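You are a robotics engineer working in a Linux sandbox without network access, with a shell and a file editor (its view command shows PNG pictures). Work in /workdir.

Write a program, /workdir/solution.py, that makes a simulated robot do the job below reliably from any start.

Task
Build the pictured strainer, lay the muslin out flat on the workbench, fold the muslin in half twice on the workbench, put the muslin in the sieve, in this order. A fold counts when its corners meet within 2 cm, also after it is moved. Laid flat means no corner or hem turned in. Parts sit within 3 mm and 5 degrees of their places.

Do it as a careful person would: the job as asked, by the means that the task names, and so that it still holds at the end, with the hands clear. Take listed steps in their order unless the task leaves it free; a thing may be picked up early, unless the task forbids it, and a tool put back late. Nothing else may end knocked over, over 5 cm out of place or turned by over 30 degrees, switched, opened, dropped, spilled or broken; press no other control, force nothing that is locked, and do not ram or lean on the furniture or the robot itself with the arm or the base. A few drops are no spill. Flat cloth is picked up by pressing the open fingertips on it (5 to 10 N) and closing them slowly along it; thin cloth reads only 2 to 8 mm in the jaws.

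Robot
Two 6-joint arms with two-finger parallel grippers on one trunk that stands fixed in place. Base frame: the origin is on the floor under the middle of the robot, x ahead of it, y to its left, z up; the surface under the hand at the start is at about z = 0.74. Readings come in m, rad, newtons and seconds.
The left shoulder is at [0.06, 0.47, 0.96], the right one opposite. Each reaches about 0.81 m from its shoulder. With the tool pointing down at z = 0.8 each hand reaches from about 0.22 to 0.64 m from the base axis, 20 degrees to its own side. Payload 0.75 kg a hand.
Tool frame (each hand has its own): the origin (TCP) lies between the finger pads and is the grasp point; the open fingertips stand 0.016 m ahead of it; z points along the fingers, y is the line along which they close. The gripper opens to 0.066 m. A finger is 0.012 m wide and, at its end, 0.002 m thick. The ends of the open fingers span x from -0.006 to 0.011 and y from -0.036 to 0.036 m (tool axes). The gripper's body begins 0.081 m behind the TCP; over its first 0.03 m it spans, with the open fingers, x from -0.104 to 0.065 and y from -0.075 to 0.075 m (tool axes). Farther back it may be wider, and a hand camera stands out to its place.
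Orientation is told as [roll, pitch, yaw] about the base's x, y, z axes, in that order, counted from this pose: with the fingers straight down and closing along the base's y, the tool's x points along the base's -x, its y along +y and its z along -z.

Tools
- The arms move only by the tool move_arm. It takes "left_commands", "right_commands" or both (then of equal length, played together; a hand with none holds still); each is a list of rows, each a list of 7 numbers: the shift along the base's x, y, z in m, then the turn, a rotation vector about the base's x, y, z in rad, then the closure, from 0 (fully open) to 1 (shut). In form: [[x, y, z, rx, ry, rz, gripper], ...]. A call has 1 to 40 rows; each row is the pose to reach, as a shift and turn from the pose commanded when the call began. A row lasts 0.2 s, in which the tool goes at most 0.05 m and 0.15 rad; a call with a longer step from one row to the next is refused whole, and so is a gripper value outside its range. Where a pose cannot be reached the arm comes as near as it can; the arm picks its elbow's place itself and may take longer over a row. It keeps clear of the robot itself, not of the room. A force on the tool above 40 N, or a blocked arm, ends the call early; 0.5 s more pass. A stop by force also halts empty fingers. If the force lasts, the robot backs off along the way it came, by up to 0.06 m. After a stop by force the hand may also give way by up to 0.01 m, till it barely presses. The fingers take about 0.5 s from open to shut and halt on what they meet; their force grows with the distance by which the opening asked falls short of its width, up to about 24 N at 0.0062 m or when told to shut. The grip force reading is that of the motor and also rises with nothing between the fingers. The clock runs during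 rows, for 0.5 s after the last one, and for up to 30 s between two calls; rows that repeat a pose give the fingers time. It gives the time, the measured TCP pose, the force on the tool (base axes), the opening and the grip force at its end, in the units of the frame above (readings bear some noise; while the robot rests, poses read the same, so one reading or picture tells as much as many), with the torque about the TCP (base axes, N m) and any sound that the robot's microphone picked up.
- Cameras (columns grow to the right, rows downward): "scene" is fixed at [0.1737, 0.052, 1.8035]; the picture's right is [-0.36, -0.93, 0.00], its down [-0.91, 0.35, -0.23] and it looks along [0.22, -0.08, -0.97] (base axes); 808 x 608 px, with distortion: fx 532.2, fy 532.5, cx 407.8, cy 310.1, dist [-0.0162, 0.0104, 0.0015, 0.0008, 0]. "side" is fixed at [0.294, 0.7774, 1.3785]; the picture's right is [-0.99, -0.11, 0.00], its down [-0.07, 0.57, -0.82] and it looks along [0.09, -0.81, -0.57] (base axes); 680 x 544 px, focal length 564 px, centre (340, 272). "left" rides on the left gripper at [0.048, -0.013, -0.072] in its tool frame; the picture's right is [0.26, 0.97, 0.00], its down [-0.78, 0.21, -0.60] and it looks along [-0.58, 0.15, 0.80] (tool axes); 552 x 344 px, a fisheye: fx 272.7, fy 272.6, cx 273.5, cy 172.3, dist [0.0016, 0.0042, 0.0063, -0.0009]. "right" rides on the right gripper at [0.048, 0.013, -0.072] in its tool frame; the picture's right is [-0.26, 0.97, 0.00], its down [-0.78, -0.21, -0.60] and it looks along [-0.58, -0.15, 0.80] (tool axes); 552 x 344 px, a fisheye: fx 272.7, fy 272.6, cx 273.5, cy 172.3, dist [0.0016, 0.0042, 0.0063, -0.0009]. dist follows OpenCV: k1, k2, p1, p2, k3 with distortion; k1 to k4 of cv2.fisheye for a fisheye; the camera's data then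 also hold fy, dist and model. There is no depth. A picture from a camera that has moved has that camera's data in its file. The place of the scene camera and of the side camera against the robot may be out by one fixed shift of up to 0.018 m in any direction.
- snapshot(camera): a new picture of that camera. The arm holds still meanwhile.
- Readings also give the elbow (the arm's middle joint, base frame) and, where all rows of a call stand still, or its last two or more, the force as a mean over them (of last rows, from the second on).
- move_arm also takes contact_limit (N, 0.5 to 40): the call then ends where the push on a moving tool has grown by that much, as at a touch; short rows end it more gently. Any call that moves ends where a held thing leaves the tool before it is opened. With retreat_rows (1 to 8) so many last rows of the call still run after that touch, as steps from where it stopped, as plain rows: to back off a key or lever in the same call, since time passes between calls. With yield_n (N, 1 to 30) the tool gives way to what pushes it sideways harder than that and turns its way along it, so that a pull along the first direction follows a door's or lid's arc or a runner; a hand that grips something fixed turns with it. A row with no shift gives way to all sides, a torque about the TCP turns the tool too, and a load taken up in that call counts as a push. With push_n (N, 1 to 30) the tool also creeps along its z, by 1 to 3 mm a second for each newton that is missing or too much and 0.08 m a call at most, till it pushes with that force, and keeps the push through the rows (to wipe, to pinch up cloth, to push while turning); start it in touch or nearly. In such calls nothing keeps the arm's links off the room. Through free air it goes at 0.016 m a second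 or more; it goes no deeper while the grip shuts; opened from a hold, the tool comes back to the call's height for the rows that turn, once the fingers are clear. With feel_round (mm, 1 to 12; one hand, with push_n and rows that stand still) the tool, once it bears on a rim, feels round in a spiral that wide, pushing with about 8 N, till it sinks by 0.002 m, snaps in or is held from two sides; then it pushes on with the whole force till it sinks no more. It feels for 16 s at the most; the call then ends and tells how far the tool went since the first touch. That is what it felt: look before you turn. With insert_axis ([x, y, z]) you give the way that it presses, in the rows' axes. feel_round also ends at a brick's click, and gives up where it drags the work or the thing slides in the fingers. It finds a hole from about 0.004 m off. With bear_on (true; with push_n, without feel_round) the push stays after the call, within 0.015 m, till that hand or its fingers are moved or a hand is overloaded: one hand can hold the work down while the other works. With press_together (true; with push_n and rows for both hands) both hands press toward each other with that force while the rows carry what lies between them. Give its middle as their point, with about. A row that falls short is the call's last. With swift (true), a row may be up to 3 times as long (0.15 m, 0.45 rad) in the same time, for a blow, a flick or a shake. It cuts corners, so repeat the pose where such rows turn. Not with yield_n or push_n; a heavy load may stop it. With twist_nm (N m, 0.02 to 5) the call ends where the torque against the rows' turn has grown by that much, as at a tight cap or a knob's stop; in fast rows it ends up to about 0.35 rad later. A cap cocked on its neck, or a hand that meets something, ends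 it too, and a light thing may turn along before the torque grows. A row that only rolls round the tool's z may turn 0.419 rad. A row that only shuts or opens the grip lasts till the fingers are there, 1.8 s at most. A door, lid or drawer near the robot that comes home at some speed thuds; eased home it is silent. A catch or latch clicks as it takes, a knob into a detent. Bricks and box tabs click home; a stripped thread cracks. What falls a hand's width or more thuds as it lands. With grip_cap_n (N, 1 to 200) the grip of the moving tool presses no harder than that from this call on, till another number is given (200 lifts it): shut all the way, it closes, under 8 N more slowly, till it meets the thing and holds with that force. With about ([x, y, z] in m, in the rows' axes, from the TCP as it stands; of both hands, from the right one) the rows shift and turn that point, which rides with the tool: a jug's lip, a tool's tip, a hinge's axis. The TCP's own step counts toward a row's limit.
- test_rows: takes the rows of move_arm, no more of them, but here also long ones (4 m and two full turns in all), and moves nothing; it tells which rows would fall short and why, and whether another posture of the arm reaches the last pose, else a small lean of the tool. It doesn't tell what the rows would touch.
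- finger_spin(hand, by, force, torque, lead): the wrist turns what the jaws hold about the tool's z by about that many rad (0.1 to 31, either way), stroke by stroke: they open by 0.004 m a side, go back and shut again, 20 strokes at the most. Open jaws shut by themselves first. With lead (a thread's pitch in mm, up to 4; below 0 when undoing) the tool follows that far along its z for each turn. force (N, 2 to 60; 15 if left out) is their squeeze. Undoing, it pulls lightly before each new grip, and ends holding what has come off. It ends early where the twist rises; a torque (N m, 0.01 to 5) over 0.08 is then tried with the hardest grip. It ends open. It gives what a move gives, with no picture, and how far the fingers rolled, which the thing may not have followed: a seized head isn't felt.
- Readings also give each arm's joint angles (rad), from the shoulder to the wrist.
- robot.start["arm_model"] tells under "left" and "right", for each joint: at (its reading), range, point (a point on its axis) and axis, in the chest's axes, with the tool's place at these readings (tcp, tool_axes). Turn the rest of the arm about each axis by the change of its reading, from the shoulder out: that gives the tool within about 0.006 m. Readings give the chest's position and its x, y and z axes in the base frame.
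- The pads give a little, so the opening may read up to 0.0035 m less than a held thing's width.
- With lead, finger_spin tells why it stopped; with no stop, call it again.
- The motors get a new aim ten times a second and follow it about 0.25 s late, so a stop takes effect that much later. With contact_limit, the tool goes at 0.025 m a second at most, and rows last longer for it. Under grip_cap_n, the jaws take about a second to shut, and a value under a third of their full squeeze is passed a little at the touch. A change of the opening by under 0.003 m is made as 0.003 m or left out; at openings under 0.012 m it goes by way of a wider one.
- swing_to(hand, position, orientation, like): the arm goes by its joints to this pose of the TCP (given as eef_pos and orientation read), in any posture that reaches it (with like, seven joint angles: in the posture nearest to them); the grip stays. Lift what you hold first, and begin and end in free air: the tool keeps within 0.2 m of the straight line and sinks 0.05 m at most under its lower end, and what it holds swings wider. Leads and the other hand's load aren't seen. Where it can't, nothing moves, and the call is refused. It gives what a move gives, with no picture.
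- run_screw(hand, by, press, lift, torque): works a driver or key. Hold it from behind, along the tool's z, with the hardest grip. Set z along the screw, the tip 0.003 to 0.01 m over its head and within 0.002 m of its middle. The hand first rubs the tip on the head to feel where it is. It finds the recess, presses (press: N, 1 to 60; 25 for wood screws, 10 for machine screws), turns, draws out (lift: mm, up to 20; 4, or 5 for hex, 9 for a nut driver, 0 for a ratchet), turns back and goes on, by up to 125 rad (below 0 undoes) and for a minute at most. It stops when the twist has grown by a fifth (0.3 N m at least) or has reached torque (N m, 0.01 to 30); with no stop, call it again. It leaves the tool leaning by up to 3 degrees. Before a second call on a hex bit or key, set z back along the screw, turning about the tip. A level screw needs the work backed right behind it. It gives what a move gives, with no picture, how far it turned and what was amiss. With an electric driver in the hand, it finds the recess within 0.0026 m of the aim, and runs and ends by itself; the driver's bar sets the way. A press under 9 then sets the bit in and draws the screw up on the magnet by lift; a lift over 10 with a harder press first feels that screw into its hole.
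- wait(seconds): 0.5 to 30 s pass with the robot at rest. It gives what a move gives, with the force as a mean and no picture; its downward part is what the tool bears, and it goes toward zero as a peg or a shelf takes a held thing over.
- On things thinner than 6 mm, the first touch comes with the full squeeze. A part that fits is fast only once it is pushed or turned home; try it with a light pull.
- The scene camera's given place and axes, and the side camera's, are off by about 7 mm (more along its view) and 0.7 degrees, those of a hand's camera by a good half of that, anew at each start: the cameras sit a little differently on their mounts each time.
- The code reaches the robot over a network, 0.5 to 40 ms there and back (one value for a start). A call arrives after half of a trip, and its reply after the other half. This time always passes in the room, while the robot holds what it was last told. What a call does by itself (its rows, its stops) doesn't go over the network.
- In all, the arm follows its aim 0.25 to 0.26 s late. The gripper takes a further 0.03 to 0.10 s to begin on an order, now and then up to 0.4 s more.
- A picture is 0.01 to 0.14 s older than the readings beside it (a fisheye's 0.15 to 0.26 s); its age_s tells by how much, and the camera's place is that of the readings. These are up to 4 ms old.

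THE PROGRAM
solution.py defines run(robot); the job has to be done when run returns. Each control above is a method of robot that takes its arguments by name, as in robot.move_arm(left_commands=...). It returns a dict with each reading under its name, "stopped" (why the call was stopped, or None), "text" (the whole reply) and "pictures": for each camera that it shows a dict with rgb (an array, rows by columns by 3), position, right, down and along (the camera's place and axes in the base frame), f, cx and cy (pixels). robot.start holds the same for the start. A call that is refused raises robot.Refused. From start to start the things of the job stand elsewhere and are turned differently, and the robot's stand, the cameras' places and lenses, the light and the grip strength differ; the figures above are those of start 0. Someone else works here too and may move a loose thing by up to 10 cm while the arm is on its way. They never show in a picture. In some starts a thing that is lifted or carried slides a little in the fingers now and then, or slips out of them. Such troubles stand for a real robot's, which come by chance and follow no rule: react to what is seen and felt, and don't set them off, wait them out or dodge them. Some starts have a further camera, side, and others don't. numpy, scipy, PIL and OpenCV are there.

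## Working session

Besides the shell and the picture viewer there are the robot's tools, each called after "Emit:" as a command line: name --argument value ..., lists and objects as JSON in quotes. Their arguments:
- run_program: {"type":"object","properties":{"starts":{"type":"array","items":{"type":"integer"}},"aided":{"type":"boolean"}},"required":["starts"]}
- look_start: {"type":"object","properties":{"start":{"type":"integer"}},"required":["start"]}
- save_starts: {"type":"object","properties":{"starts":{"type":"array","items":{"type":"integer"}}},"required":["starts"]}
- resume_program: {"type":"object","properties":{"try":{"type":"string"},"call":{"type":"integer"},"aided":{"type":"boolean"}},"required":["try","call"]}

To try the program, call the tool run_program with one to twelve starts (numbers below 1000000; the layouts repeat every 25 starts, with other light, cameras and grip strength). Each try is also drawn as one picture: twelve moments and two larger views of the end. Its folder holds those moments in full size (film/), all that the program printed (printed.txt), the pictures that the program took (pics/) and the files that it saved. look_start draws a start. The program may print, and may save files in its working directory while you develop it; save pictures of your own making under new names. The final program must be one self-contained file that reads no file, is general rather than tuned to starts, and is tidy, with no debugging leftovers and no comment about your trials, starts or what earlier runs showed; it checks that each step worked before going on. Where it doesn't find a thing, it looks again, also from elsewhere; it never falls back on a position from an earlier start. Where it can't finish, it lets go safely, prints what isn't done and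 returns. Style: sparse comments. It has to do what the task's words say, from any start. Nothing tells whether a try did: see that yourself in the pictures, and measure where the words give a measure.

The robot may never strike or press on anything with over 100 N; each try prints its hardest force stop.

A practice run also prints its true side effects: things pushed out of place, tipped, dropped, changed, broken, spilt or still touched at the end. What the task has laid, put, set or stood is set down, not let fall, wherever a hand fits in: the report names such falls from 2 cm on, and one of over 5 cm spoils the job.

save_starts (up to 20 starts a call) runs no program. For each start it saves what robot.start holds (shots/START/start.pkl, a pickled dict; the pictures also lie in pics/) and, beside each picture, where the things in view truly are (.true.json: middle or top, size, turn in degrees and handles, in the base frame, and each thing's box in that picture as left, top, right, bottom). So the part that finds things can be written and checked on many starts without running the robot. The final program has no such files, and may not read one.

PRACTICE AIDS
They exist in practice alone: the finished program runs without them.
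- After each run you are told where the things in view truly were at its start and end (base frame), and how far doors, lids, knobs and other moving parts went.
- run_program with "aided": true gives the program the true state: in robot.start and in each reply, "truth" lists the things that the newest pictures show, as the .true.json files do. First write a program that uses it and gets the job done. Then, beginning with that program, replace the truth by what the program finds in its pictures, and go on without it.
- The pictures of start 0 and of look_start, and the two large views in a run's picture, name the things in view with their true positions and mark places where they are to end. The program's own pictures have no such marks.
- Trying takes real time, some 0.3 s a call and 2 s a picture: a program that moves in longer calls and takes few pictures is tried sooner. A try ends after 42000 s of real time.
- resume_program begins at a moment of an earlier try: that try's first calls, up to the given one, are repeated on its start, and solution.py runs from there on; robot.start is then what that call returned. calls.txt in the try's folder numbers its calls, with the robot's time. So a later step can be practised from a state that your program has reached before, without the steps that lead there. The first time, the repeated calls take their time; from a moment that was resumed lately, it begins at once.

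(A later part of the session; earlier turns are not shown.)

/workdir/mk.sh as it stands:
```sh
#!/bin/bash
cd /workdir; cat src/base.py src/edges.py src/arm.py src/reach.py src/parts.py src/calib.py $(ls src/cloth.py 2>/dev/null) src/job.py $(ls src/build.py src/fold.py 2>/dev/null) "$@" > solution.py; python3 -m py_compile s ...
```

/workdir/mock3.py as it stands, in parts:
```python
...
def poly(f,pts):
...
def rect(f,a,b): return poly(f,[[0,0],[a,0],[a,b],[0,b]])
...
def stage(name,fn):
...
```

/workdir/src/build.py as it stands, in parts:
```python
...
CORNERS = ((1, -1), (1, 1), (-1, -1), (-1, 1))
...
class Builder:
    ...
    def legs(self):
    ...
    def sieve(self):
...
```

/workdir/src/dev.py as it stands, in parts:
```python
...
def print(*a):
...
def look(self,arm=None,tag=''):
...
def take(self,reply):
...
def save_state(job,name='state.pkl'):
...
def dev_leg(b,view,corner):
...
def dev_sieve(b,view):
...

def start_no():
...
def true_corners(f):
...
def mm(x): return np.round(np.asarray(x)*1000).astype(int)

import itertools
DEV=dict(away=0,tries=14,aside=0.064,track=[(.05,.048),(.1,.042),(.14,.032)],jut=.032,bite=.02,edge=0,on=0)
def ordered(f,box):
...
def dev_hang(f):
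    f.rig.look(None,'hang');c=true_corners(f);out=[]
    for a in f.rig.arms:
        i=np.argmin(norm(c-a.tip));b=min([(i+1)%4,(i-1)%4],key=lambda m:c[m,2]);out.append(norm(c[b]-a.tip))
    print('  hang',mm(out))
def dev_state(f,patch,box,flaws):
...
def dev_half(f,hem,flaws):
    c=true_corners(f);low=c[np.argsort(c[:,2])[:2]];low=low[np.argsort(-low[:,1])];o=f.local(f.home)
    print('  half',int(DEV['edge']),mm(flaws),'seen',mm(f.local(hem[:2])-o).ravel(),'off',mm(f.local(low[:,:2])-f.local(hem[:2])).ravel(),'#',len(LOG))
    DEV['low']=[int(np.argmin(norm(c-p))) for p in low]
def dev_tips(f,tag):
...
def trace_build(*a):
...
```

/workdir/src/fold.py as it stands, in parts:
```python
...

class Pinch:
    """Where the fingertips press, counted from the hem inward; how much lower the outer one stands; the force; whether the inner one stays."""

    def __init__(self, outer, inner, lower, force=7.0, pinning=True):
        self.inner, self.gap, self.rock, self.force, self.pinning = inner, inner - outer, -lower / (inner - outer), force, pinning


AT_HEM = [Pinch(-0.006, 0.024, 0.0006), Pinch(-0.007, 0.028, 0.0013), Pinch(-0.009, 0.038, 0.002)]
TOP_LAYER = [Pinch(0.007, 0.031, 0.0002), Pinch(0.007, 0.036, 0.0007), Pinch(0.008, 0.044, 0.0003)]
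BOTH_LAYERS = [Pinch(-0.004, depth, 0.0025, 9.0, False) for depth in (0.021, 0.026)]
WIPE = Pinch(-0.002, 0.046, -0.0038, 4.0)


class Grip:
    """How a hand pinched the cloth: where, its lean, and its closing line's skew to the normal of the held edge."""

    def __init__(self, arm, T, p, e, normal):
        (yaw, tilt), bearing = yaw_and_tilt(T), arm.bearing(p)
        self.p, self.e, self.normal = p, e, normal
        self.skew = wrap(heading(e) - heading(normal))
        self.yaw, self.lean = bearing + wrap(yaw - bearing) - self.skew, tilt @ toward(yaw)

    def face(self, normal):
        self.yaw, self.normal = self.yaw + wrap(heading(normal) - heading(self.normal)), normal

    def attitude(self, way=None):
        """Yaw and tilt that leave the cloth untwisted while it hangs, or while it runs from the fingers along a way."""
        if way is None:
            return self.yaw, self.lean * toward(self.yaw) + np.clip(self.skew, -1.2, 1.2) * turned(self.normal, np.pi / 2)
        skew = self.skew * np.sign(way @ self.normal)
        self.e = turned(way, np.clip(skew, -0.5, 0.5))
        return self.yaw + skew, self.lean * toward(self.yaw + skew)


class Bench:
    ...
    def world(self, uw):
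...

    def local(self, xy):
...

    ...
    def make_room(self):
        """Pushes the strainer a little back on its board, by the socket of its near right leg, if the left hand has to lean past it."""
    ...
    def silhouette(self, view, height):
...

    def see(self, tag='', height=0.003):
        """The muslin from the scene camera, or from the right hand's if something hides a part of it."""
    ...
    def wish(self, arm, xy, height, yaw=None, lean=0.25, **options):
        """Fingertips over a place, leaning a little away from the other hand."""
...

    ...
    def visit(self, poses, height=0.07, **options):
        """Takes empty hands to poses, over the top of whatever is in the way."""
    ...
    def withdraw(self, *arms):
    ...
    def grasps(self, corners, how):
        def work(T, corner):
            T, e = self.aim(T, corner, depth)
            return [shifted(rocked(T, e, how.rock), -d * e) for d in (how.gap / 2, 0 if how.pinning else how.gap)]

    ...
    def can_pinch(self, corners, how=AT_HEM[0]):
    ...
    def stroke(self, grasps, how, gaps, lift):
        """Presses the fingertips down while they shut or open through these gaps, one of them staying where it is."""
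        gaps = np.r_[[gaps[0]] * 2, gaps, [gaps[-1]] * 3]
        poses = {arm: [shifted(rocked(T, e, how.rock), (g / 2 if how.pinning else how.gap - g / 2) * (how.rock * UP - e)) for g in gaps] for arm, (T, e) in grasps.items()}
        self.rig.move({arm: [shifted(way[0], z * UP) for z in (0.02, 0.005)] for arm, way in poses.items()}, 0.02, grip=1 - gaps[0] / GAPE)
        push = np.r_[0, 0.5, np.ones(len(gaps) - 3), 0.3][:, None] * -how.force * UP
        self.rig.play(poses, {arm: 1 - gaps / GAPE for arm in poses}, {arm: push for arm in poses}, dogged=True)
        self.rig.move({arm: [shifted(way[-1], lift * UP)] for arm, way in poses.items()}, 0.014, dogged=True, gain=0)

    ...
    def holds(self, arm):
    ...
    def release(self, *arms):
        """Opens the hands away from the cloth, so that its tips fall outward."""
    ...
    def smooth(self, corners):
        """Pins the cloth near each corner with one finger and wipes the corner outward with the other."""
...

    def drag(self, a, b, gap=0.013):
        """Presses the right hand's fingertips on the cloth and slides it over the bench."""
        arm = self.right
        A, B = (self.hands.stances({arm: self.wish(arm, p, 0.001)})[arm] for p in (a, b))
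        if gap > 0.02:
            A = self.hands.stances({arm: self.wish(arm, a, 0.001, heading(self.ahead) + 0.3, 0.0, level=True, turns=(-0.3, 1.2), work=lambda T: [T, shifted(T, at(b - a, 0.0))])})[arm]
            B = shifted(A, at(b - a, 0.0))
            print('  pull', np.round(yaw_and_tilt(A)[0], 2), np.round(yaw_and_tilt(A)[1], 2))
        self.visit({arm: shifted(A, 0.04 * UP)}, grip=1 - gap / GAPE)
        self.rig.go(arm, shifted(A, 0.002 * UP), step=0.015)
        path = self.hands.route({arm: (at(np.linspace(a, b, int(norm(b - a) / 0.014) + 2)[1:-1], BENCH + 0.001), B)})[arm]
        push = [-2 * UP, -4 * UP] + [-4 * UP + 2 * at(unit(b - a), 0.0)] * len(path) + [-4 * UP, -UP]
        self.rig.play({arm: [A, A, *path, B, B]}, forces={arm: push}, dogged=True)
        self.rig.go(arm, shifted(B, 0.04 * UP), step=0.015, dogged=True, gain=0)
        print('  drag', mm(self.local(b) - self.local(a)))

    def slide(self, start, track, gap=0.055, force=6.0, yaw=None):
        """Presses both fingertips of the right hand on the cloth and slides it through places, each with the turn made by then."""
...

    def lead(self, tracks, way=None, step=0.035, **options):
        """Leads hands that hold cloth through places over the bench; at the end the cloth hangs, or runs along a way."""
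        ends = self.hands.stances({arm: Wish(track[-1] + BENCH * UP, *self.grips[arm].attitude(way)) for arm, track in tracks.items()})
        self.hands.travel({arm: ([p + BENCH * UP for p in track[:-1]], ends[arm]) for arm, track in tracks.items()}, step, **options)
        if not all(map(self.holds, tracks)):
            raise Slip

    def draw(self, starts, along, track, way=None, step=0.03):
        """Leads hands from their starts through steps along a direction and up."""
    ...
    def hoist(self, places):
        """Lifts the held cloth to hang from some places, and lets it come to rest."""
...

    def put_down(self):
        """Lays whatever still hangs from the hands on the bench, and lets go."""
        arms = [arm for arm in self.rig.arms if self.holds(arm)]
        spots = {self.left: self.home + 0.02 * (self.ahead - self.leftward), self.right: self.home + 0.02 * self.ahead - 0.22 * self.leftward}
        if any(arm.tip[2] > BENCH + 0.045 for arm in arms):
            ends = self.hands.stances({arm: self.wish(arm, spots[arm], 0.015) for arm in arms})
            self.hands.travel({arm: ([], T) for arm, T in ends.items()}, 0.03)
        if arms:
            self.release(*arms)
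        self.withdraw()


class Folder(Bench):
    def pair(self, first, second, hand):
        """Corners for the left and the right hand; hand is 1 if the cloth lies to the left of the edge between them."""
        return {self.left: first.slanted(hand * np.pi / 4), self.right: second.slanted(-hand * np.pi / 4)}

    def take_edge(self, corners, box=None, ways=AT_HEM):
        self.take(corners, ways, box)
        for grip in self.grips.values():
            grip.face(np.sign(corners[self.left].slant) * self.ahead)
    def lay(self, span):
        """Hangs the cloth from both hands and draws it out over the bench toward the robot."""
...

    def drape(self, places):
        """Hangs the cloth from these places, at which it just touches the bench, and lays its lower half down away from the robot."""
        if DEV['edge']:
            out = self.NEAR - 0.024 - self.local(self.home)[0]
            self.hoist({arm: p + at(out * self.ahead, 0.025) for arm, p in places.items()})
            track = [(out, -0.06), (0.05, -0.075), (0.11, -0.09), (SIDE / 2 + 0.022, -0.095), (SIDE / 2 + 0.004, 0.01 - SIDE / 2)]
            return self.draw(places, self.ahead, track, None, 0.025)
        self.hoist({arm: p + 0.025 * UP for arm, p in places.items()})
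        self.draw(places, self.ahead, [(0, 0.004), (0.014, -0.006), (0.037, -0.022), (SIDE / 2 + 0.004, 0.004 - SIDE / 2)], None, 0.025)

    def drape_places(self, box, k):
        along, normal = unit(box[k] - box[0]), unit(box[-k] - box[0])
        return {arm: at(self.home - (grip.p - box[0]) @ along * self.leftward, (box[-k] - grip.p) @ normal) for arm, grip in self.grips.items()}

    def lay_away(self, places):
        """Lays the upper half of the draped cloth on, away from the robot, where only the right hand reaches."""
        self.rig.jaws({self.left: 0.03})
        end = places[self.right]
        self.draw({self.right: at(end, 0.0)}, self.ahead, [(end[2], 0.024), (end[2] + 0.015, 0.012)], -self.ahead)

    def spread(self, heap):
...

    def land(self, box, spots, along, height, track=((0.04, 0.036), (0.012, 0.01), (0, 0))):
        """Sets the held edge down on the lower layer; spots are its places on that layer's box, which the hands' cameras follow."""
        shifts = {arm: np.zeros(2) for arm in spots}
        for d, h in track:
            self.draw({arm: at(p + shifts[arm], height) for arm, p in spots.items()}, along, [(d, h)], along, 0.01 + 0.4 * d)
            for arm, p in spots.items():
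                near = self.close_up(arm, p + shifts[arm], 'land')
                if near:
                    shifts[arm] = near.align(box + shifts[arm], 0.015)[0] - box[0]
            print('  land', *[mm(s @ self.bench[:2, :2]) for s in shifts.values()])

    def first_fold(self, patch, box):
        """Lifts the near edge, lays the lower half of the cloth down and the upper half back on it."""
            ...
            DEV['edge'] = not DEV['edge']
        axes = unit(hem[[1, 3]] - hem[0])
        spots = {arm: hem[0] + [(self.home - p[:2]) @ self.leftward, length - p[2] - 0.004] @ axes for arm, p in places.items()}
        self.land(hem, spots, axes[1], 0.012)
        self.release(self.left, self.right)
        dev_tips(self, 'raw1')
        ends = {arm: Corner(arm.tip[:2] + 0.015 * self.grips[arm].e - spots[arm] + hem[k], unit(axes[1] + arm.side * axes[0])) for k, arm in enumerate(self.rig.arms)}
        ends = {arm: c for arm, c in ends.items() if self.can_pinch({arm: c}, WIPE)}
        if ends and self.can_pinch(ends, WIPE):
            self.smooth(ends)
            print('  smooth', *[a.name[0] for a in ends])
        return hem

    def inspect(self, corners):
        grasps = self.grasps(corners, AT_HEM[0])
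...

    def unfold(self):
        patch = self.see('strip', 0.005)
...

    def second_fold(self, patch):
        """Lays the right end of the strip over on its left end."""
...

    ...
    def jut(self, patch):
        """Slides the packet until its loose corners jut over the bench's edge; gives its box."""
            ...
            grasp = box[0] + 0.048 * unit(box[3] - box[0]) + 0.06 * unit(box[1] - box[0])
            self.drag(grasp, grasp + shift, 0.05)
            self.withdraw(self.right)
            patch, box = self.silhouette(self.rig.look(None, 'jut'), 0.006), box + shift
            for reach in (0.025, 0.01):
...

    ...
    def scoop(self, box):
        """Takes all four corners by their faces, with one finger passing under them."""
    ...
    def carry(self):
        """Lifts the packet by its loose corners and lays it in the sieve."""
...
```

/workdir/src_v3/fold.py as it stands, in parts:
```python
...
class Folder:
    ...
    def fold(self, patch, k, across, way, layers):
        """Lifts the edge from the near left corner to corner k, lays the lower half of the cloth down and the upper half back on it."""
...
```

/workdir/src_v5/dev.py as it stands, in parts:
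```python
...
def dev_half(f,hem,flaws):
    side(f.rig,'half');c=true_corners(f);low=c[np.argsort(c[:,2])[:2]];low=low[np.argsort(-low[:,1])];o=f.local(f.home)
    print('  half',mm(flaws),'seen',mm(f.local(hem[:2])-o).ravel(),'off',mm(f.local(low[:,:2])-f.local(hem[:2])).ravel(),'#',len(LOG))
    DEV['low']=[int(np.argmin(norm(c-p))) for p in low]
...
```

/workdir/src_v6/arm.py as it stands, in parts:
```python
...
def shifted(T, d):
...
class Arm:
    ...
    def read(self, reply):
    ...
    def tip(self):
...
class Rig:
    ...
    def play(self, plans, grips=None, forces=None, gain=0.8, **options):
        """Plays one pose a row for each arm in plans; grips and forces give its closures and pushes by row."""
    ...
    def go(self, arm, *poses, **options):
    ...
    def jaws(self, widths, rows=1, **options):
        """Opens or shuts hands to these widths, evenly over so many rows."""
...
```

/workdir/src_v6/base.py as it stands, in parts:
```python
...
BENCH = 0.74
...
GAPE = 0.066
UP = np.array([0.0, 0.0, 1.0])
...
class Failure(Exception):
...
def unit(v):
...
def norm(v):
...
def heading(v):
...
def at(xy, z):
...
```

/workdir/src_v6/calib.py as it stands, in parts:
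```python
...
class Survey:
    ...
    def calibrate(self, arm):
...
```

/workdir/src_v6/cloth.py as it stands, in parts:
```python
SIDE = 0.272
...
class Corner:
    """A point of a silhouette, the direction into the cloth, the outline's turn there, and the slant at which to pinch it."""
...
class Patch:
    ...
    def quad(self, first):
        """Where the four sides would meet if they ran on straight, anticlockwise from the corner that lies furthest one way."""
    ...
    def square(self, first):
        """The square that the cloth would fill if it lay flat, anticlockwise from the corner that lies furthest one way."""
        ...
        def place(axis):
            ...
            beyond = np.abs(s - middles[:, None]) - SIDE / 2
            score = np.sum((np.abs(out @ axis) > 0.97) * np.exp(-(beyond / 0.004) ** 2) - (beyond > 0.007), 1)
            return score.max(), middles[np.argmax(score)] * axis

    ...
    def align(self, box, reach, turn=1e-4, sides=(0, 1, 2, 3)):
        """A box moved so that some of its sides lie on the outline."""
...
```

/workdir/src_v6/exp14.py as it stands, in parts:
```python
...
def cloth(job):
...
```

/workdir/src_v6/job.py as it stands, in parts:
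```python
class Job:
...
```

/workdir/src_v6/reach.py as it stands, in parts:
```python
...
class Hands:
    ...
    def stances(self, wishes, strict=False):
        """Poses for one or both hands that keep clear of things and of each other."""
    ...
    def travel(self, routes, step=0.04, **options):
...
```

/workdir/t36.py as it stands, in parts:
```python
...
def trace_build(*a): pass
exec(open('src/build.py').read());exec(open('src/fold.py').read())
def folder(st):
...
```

View /workdir/v/a.png

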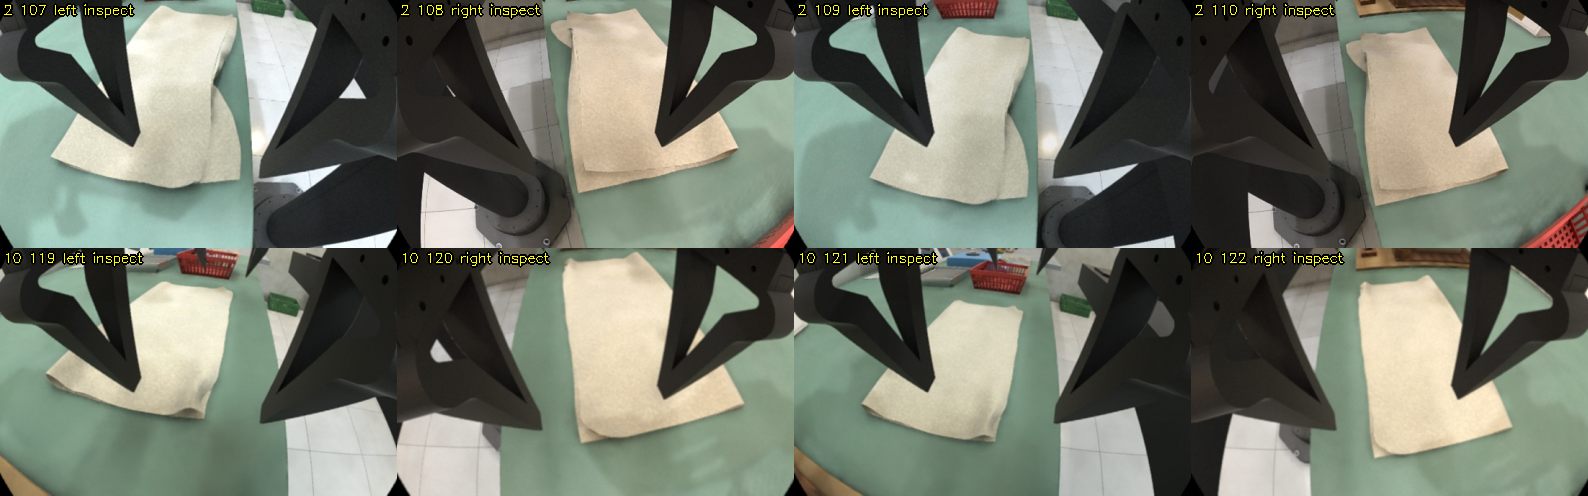

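```bash
cd /workdir && python3 - <<'E'
p='src/fold.py';s=open(p).read()
def cut(a,b,new):
    global s
    i=s.index(a);j=s.index(b,i);s=s[:i]+new+s[j:]
cut('class Pinch:','class Grip:','''class Pinch:
    """Where the fingertips press, counted from the hem inward; how much lower the outer one stands; the force; the inner one's share of the closing."""

    def __init__(self, outer, inner, lower, force=7.0, share=0.0):
        self.inner, self.gap, self.rock, self.force, self.share = inner, inner - outer, -lower / (inner - outer), force, share


AT_HEM = [Pinch(-0.006, 0.024, 0.0006), Pinch(-0.007, 0.028, 0.0013), Pinch(-0.009, 0.038, 0.002)]
TOP_LAYER = [Pinch(0.01, depth, 0.0, 7.0, 0.5) for depth in (0.038, 0.044, 0.054)]
BOTH_LAYERS = [Pinch(-0.004, depth, 0.0025, 9.0, 1.0) for depth in (0.021, 0.026)]
WIPE = Pinch(-0.002, 0.046, -0.0038, 4.0)


''')
s=s.replace("for d in (how.gap / 2, 0 if how.pinning else how.gap)]","for d in (how.gap / 2, how.share * how.gap)]")
s=s.replace("(g / 2 if how.pinning else how.gap - g / 2) * (how.rock * UP - e)","(g / 2 + how.share * (how.gap - g)) * (how.rock * UP - e)")
cut('    def drag(self','    def lead(self','''    def slide(self, places, gap=0.055):
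        """Presses the right hand's fingertips on the cloth and slides it over the bench through some places."""
        arm, start = self.right, places[0]
        steps = np.vstack([np.linspace(a, b, int(norm(b - a) / 0.013) + 2) for a, b in zip(places, places[1:])])

        def way(T, steps):
            return [shifted(T, at(p - start, 0.0)) for p in steps]

        T = self.hands.stances({arm: self.wish(arm, start, 0.001, heading(self.ahead) + 0.3, 0.0, level=True, turns=(-0.6, 1.2), work=lambda T: way(T, places))})[arm]
        self.visit({arm: shifted(T, 0.04 * UP)}, grip=1 - gap / GAPE)
        self.rig.go(arm, shifted(T, 0.002 * UP), step=0.015)
        push = at(150 * np.diff(steps, axis=0, prepend=[start], append=[places[-1]]), -5.0)
        self.rig.play({arm: way(T, [start, *steps, places[-1], places[-1]])}, forces={arm: [-2 * UP, *push, -UP]}, dogged=True)
        self.rig.go(arm, shifted(way(T, places)[-1], 0.04 * UP), step=0.015, dogged=True, gain=0)
        self.withdraw(arm)
        print('  slide', len(places), mm(self.local(places[-1]) - self.local(start)))

''')
cut('    def put_down(self','class Folder','''    def put_down(self):
        """Draws whatever still hangs from a hand out over the bench toward home, and lets go."""
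        arms, diagonal = [arm for arm in self.rig.arms if self.holds(arm)], unit(self.ahead - self.leftward)
        if any(arm.tip[2] > BENCH + 0.045 for arm in arms):
            arm, other = arms[-1], self.rig.other(arms[-1])
            self.rig.jaws({other: 0.04})
            self.withdraw(other)
            track = [arm.tip + 0.05 * UP] + [at(self.home + d * diagonal, BENCH + h) for d, h in ((0.24, 0.37), (0.24, 0.3), (0.04, 0.04))]
            self.hands.travel({arm: (track, self.hands.stances({arm: self.wish(arm, self.home + 0.022 * diagonal, 0.015)})[arm])}, 0.035)
            arms = [arm]
        if arms:
            self.release(*arms)
        self.withdraw()


''')
cut('    def drape(self','    def drape_places','''    def drape(self, places):
        """Draws the lower half of the cloth up over the bench's edge; from these places it would hang down to home."""
        out = self.NEAR - 0.024 - self.local(self.home)[0]
        self.hoist({arm: p + at(out * self.ahead, 0.025) for arm, p in places.items()})
        track = [(out, -0.06), (0.05, -0.075), (0.11, -0.09), (SIDE / 2 + 0.012, -0.095), (SIDE / 2 + 0.004, 0.01 - SIDE / 2)]
        self.draw(places, self.ahead, track, None, 0.025)

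''')
cut('    def lay_away(self','    def land(self','''    def spread(self, turn):
        """Lays a heap out by two corners. Whichever corner hung lowest lies furthest away afterwards, and is next to the one at home."""
        hand, ways = ((1, AT_HEM), (-1, TOP_LAYER), (1, TOP_LAYER), (-1, TOP_LAYER), (0, TOP_LAYER))[turn % 5]
        print('  spread', turn)
        for attempt in range(3):
            corners = self.see('heap', 0.01).corners()
            first = max(corners, key=lambda c: c.p @ (0.5 * self.leftward - 0.85 * self.ahead) + 0.012 * c.turn)
            seconds = sorted(corners, key=lambda c: c.p @ (self.leftward if hand > 0 else -self.ahead) - 0.004 * c.turn)
            if not hand:
                self.take({self.right: seconds[0]}, ways)
                return self.rig.go(self.right, shifted(self.right.pose, 0.06 * UP))
            for second in seconds[:3 if attempt and norm(first.p - self.home) < 0.035 else 1]:
                if self.can_pinch(self.pair(first, second, hand), ways[0]):
                    self.take_edge(self.pair(first, second, hand), None, ways)
                    return self.lay(SIDE - 0.008 - 0.75 * ways[0].inner)
            self.slide([first.p + 0.022 * first.inward, self.home + 0.012 * (self.ahead - self.leftward)], 0.013)

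    def iron(self, box):
        """Lets the near half of the cloth hang over the bench's edge and draws it up again, to home; that undoes its tucks and pleats."""
        start, shift = box.mean(0) + 0.03 * self.ahead, self.home - box[0]
        shift += (max(self.NEAR + 0.012 - self.local(box + shift)[:, 0].min(), 0) + 0.008) * self.ahead
        brink = self.world([self.NEAR + 0.04, self.local(start + shift)[1]])
        self.slide([start, brink, brink, start + shift])

    def edge_from_home(self, patch, box, hand):
        """The corners at the ends of the near or of the left side, if the hands can pinch them."""
        tips = patch.tips(box)
        corners = self.pair(tips[0], tips[hand], hand)
        return corners if self.local(np.array([tips[0].p, tips[hand].p]))[:, 0].min() > self.NEAR + 0.004 and self.can_pinch(corners) else None

    def flatten(self, spreads=0):
        """Works on the muslin until it lies flat; gives its near corners and its box."""
        irons = smooths = relays = 0
        for attempt in range(DEV['tries']):
            patch = self.see('state')
            box = patch.square(self.leftward - self.ahead)
            flaws, wide = patch.flaws(box), patch.area > 0.6 * SIDE ** 2
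            dev_state(self, patch, box, flaws)
            near = wide and self.edge_from_home(patch, box, 1)
            curls = [{self.right if k else self.left: Corner(box[k], c.inward)} for k, c in enumerate(patch.tips(box)) if flaws[k] > 0.008]
            try:
                if wide and (flaws[:2].max() > 0.008 + 0.012 * irons or not near) and irons < 2:
                    irons += 1
                    self.iron(box)
                elif wide and curls and flaws.max() < 0.03 and not smooths:
                    smooths += 1
                    for curl in filter(lambda curl: self.can_pinch(curl, WIPE), curls):
                        self.smooth(curl)
                        self.withdraw(*curl)
                        print('  smooth', *[a.name[0] for a in curl])
                elif near and flaws.max() < min(0.014 + 0.002 * relays, 0.02) and patch.area > 0.9 * SIDE ** 2:
                    return near, box
                else:
                    irons = smooths = 0
                    edge = wide and relays % 5 < 4 and ((relays + DEV['on']) % 2 and near or self.edge_from_home(patch, box, -1) or near)
                    relays, spreads = relays + wide, spreads + (not edge)
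                    if edge:
                        print('  relay', 'A' if edge is near else 'B')
                        self.take_edge(edge)
                        self.lay(min(norm(self.left.tip - self.right.tip) + 0.03, SIDE - 0.026))
                    else:
                        self.spread(spreads - 1)
                    self.put_down()
            except Slip:
                print('  SLIP')
                self.put_down()
        raise Failure('the muslin does not lie flat')

''')
cut('    def first_fold(self','        axes = unit(hem','''    def first_fold(self, corners, box):
        """Lifts the near edge, lays the lower half of the cloth down and the upper half back on it."""
        self.take_edge(corners, box)
        places, width, length = self.drape_places(box, 1), norm(box[1] - box[0]), norm(box[3] - box[0])
        for _ in range(3):
            self.drape(places)
            hem = self.home + np.array([[0, 0], [width, 0], [width, 0.1], [0, 0.1]]) @ [-self.leftward, self.ahead]
            patch = self.silhouette(self.rig.look(None, 'half'), 0.003)
            hem = patch.align(hem, 0.04, 0.04, (3, 0, 1)) if patch else hem
            flaws = patch.flaws(hem + [[0], [0], [0.1], [0.1]] * unit(hem[3] - hem[0]), 0.07)[:2] if patch else np.zeros(2)
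            dev_half(self, hem, flaws)
            if flaws.max() < 0.014:
                break
''')
s=s.replace("        self.release(self.left, self.right)\n        dev_tips(self, 'raw1')","        dev_held(self)\n        self.release(self.left, self.right)\n        dev_tips(self, 'raw1')")
cut('    def unfold(self','    def second_fold','')
s=s.replace("            self.drag(grasp, grasp + shift, 0.05)\n            self.withdraw(self.right)\n","            self.slide([grasp, grasp + shift], 0.05)\n")
open(p,'w').write(s)
p='src/cloth.py';s=open(p).read()
s=s.replace("np.sum((np.abs(out @ axis) > 0.97) * np.exp","np.sum((np.abs(out @ axis) > 0.97) * (1 - 0.2 * out @ first) * np.exp")
open(p,'w').write(s)
p='src/dev.py';s=open(p).read()
s=s.replace("print('  half',int(DEV['edge']),mm(flaws)","print('  half',mm(flaws)").replace("tries=14","tries=22")
s+='''
def dev_held(f):
    f.rig.look(None,'held');c=true_corners(f);a,b=DEV['low'];d=(b-a)%4;c=f.local(c[[a,(a-d)%4,(b+d)%4,b],:2]);t=[f.local(x.tip[:2]) for x in f.rig.arms]
    print('  held L',mm(t[0]-c[0]),mm(c[1]-c[0]),'R',mm(t[1]-c[3]),mm(c[2]-c[3]))
'''
s=s.replace("print('  hang',mm(out))","print('  hang',mm(out),'f',*[round(float(np.dot(a.force[:2],f.leftward))) for a in f.rig.arms])")
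open(p,'w').write(s)
E
grep -n "force" src/arm.py | head; cat mock3.py | head -70
```

```text
49:        self.force = np.array(reply[n + '_force'])
113:    def strain(self, q, force):
114:        """How far the command must lead the joints for the hand to push with a force."""
115:        torque = np.array([(self.fk(q + d) - self.fk(q))[:3, 3] @ force for d in np.eye(6) * 1e-6]) / 1e-6
123:    def commands(self, poses, forces=None):
130:            ahead = goal if forces is None else self.ik(shifted(T, 0.002 * unit(forces[k] - 1e-6 * UP)), q + self.errors) - self.errors
133:            C = self.fk(c if forces is None else c + self.strain(q, forces[k]))
191:    def play(self, plans, grips=None, forces=None, gain=0.8, **options):
192:        """Plays one pose a row for each arm in plans; grips and forces give its closures and pushes by row."""
193:        grips, forces = grips or {}, forces or {}
# kinematic test of the cloth pipeline on all layouts with synthetic silhouettes
import sys,os,pickle,glob,json,time,numpy as np
src=open('/workdir/mock.py').read();P=print
exec(open('/workdir/solution.py').read().replace('def run(robot)','def run_(robot)'))
exec(src[src.index('class Mock'):src.index('robot=Mock()')])
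os.makedirs('/tmp/mock_start0',exist_ok=True);os.chdir('/tmp/mock_start0')
for name in [k for k in list(globals()) if k.startswith('dev_')]: globals()[name]=lambda *a,**k:None
Rig.look=lambda *a,**k:None
Bench.close_up=lambda *a,**k:None
def poly(f,pts):
    m=np.zeros(f.plan.shape,np.uint8);cv2.fillPoly(m,[np.int32(f.plan.cell(f.home+np.array(pts)@[-f.leftward,f.ahead]))],1);return Patch(f.plan,m>0,1.0-m)
def rect(f,a,b): return poly(f,[[0,0],[a,0],[a,b],[0,b]])
REC=[]
_send=Rig.play
def play(self,plans,*a,**k):
    fr=sys._getframe(1)
    while fr.f_code.co_name in('move','go','travel','lead'): fr=fr.f_back
    who=fr.f_code.co_name+('<'+fr.f_back.f_code.co_name if fr.f_code.co_name in('visit','draw','hoist') else '')
    N=len(next(iter(plans.values())));out={}
    for i in range(N):
        Ts=[plans[x][i] if x in plans else x.pose for x in self.arms];g=hand_gaps(Ts[0][None],Ts[1][None])[0,0]
        if g<.004: out['gap']=min(out.get('gap',(9,)),(round(g*1000),i,N))
        for x,T in zip(self.arms,Ts):
            if x not in plans: continue
            X,_,Z=apply(T,HAND_CORNERS[8:]).T;q=x.ik(T)
            for key,v in (('obs',gap_to(T,OBS)),('stand',np.maximum(X-.172,Z-.89).min()),('bench',Z.min()-BENCH+.004)):
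                if v<0: out[x.name[0]+key]=min(out.get(x.name[0]+key,(9,)),(round(v*1000),i,N))
            for j in np.flatnonzero((q<LOW-.02)|(q>HIGH+.03)): out[x.name[0]+'q%d'%j]=(i,N)
            if i and abs(wrap(q[3]-x.ik(plans[x][i-1])[3],np.pi))>.6: out[x.name[0]+'sing']=(i,N)
    if out: REC.append(who+' '+' '.join(k+str(v).replace(' ','') for k,v in out.items()))
    return _send(self,plans,*a,**k)
def stage(name,fn):
    REC.clear()
    try: fn();r=''
    except (Failure,Slip) as e:
        import traceback;r=repr(e)[:7]+'@'+traceback.extract_tb(e.__traceback__)[-2].name
    if r or REC: P(f'\n  {name}:{r}',' | '.join(REC),end='')
for n in map(int,sys.argv[1:]):
    robot=Mock();job=Job(robot);T={t['name']:t for t in json.load(open(f'/workdir/shots/{n}/pics/000_scene.true.json'))['things']};S=T['drip stand']
    job.stand=level([*S['centre'][:2],wrap(np.radians(S['yaw']),np.pi/2)],BOARD);job.board=job.stand@BOARD_FROM_STAND;job.rig.scene_pose=View(robot.start['pictures']['scene']).pose
    job.stand=job.stand@level([*eval(os.environ.get("SH","0,0")),0]);Rig.play=_send;job.park();f=Folder(job);OBS=f.hands.obstacles;Rig.play=play;t0=time.time()
    P(n,mm(f.local(f.home)),end='');flat_=rect(f,SIDE,SIDE);box=flat_.square(f.leftward-f.ahead);Bench.silhouette=lambda *a:flat_
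    def fs():
        if sys._getframe(1).f_code.co_name=='make_room': P(' room',end='');job.stand=job.stand@level([.045,.045,0]);f.hands.obstacles=f.obstacles()
    f.follow_strainer=fs;OBS=OBS[OBS[:,2]>BENCH+.1];stage('room',f.make_room);OBS=f.hands.obstacles
    flat_=rect(f,SIDE,SIDE);box=flat_.square(f.leftward-f.ahead);f.withdraw()
    exec(open('/workdir/mock3_stages.py').read())
    P(f' t{time.time()-t0:.0f}')
```

```bash
cd /workdir && cat mock3_stages.py && python3 - <<'E'
p='src/fold.py';s=open(p).read()
old=s[s.index("        ends = {arm: Corner(arm.tip[:2] + 0.015"):s.index("    def inspect(self")]
s=s.replace(old,'''        ends = {arm: Corner(arm.tip[:2] + 0.015 * self.grips[arm].e - spots[arm] + hem[k], unit(axes[1] + arm.side * axes[0])) for k, arm in enumerate(self.rig.arms)}
        ends = {arm: c for arm, c in ends.items() if self.can_pinch({arm: c}, WIPE)}
        if ends and self.can_pinch(ends, WIPE) and DEV['wipe']:
            self.smooth(ends)
            print('  smooth', *[a.name[0] for a in ends])
        return hem

''')
open(p,'w').write(s)
E
cat > src/exp24.py <<'E'

def run(robot):
    job=Job(robot);rig=job.rig
    job.calibrate();save_state(job)
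    b=Builder(job);DEV['away']=0.13*(start_no()%3==1)
    try: b.legs();b.sieve()
    except Failure as e:
        print('FAIL',e);return
    save_state(job,'built.pkl');print('built',round(rig.clock))
    f=Folder(job);print('home',mm(f.local(f.home)));DEV['on']=start_no()%2;DEV['wipe']=start_no()//2%2
    try:
        f.make_room();f.withdraw()
        for k in range(3):
            try:
                hem=f.first_fold(*f.flatten());axes=unit(hem[[1,3]]-hem[0])
                ends={arm:Corner(hem[i],unit(axes[1]+arm.side*axes[0]),slant=arm.side*np.pi/4) for i,arm in enumerate(rig.arms)}
                if f.can_pinch(ends): f.inspect(ends)
                f.withdraw();dev_tips(f,'fold1')
                box=f.see('strip',0.005).quad(f.leftward-f.ahead);f.iron(box);dev_tips(f,'iron1')
                f.second_fold(f.see('strip',0.005));f.withdraw();dev_tips(f,'fold2')
                f.scoop(f.jut(f.see('packet',0.006)));f.carry();f.withdraw();dev_tips(f,'end');trace_build('  end', dev_sieve(None, rig.look()), [dev_leg(None, None, c)[1:] for c in CORNERS])
                return
            except Slip:
                print('SLIP');f.put_down()
                if rig.clock>750: return
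    except Exception as e:
        import traceback;print('FAIL',repr(e),[(x.name,x.lineno) for x in traceback.extract_tb(e.__traceback__)])
E
./mk.sh src/dev.py src/exp24.py
```

```text
true_corners=lambda f:np.zeros((4,3));side=lambda *a:0
DEV['edge']=1
for name,fl in (('A',[0,0,0,.05]),('B',[0,.05,0,0]),('Aaway',[.05,0,0,.05]),('Baway',[.05,.05,0,0])):
    stage(name,lambda:(f.relay(flat_,box,np.array(fl)),f.put_down()))
for k in range(4): stage(f's{k}',lambda:(f.smooth({f.right if k else f.left:flat_.tips(box)[k]}),f.withdraw()))
stage('drag',lambda:(f.bring_home(flat_,box-0.03*f.ahead),f.drag(f.home+[.12,-.08],f.home+[.015,-.015]),f.withdraw()))
DEV['on']=1
stage('f1',lambda:(f.first_fold(flat_,box),f.inspect(f.pair(*flat_.tips(box)[:2],1)),f.withdraw()))
f.take_stack=lambda arm,c,box:f.take({arm:c},BOTH_LAYERS,box)
stage('f2',lambda:(f.second_fold(rect(f,SIDE,SIDE/2)),f.withdraw()))
pk=rect(f,SIDE/2,SIDE/2);flat_.align=lambda b,*a:b
stage('carry',lambda:(f.scoop(f.jut(pk)),f.carry(),f.withdraw()))
P('\n ',*[l.strip() for l in open('log.txt') if 'stance' in l or 'pull' in l][-2:],end='')
```

```bash
cd /workdir && cat > mock3_stages.py <<'E'
true_corners=lambda f:np.zeros((4,3));side=lambda *a:0
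DEV['wipe']=1
for hand in (1,-1):
    stage(f'lay{hand}',lambda:(f.take_edge(f.edge_from_home(flat_,box,hand)),f.lay(.246),f.put_down()))
stage('iron',lambda:(f.iron(box),f.slide([f.home+[.12,-.08],f.home+[.015,-.015]],.013)))
tri=poly(f,[[0,0],[.13,.04],[.26,0],[.13,.19]]);f.see=lambda *a:tri
for t in (1,2,4): stage(f'spread{t}',lambda:(f.spread(t),f.put_down()))
stage('f1',lambda:(f.first_fold(f.edge_from_home(flat_,box,1),box),f.withdraw()))
f.take_stack=lambda arm,c,box:f.take({arm:c},BOTH_LAYERS,box)
stage('f2',lambda:(f.second_fold(rect(f,SIDE,SIDE/2)),f.withdraw()))
pk=rect(f,SIDE/2,SIDE/2);flat_.align=lambda b,*a:b
stage('carry',lambda:(f.scoop(f.jut(pk)),f.carry(),f.withdraw()))
E
python3 mock3.py 9 2 2>&1 | cut -c1-230
```

```text
9 [-212 -142] room
  room: make_room rstand(-1,19,21) | make_room robs(-26,10,14) | make_room robs(-11,0,23)
  spread1: release lstand(-6,4,5) rstand(0,3,5) | visit<withdraw lstand(-2,0,37)
  spread2: release lstand(-1,4,5)
  carry: visit<scoop lstand(-3,15,16) | scoop lstand(-6,7,8) | scoop lstand(-6,0,12) lbench(0,9,12) | scoop lstand(0,0,4) t15
2 [-216 -238]
  f1: stroke gap(1,1,4) | stroke gap(1,0,14) t14
```

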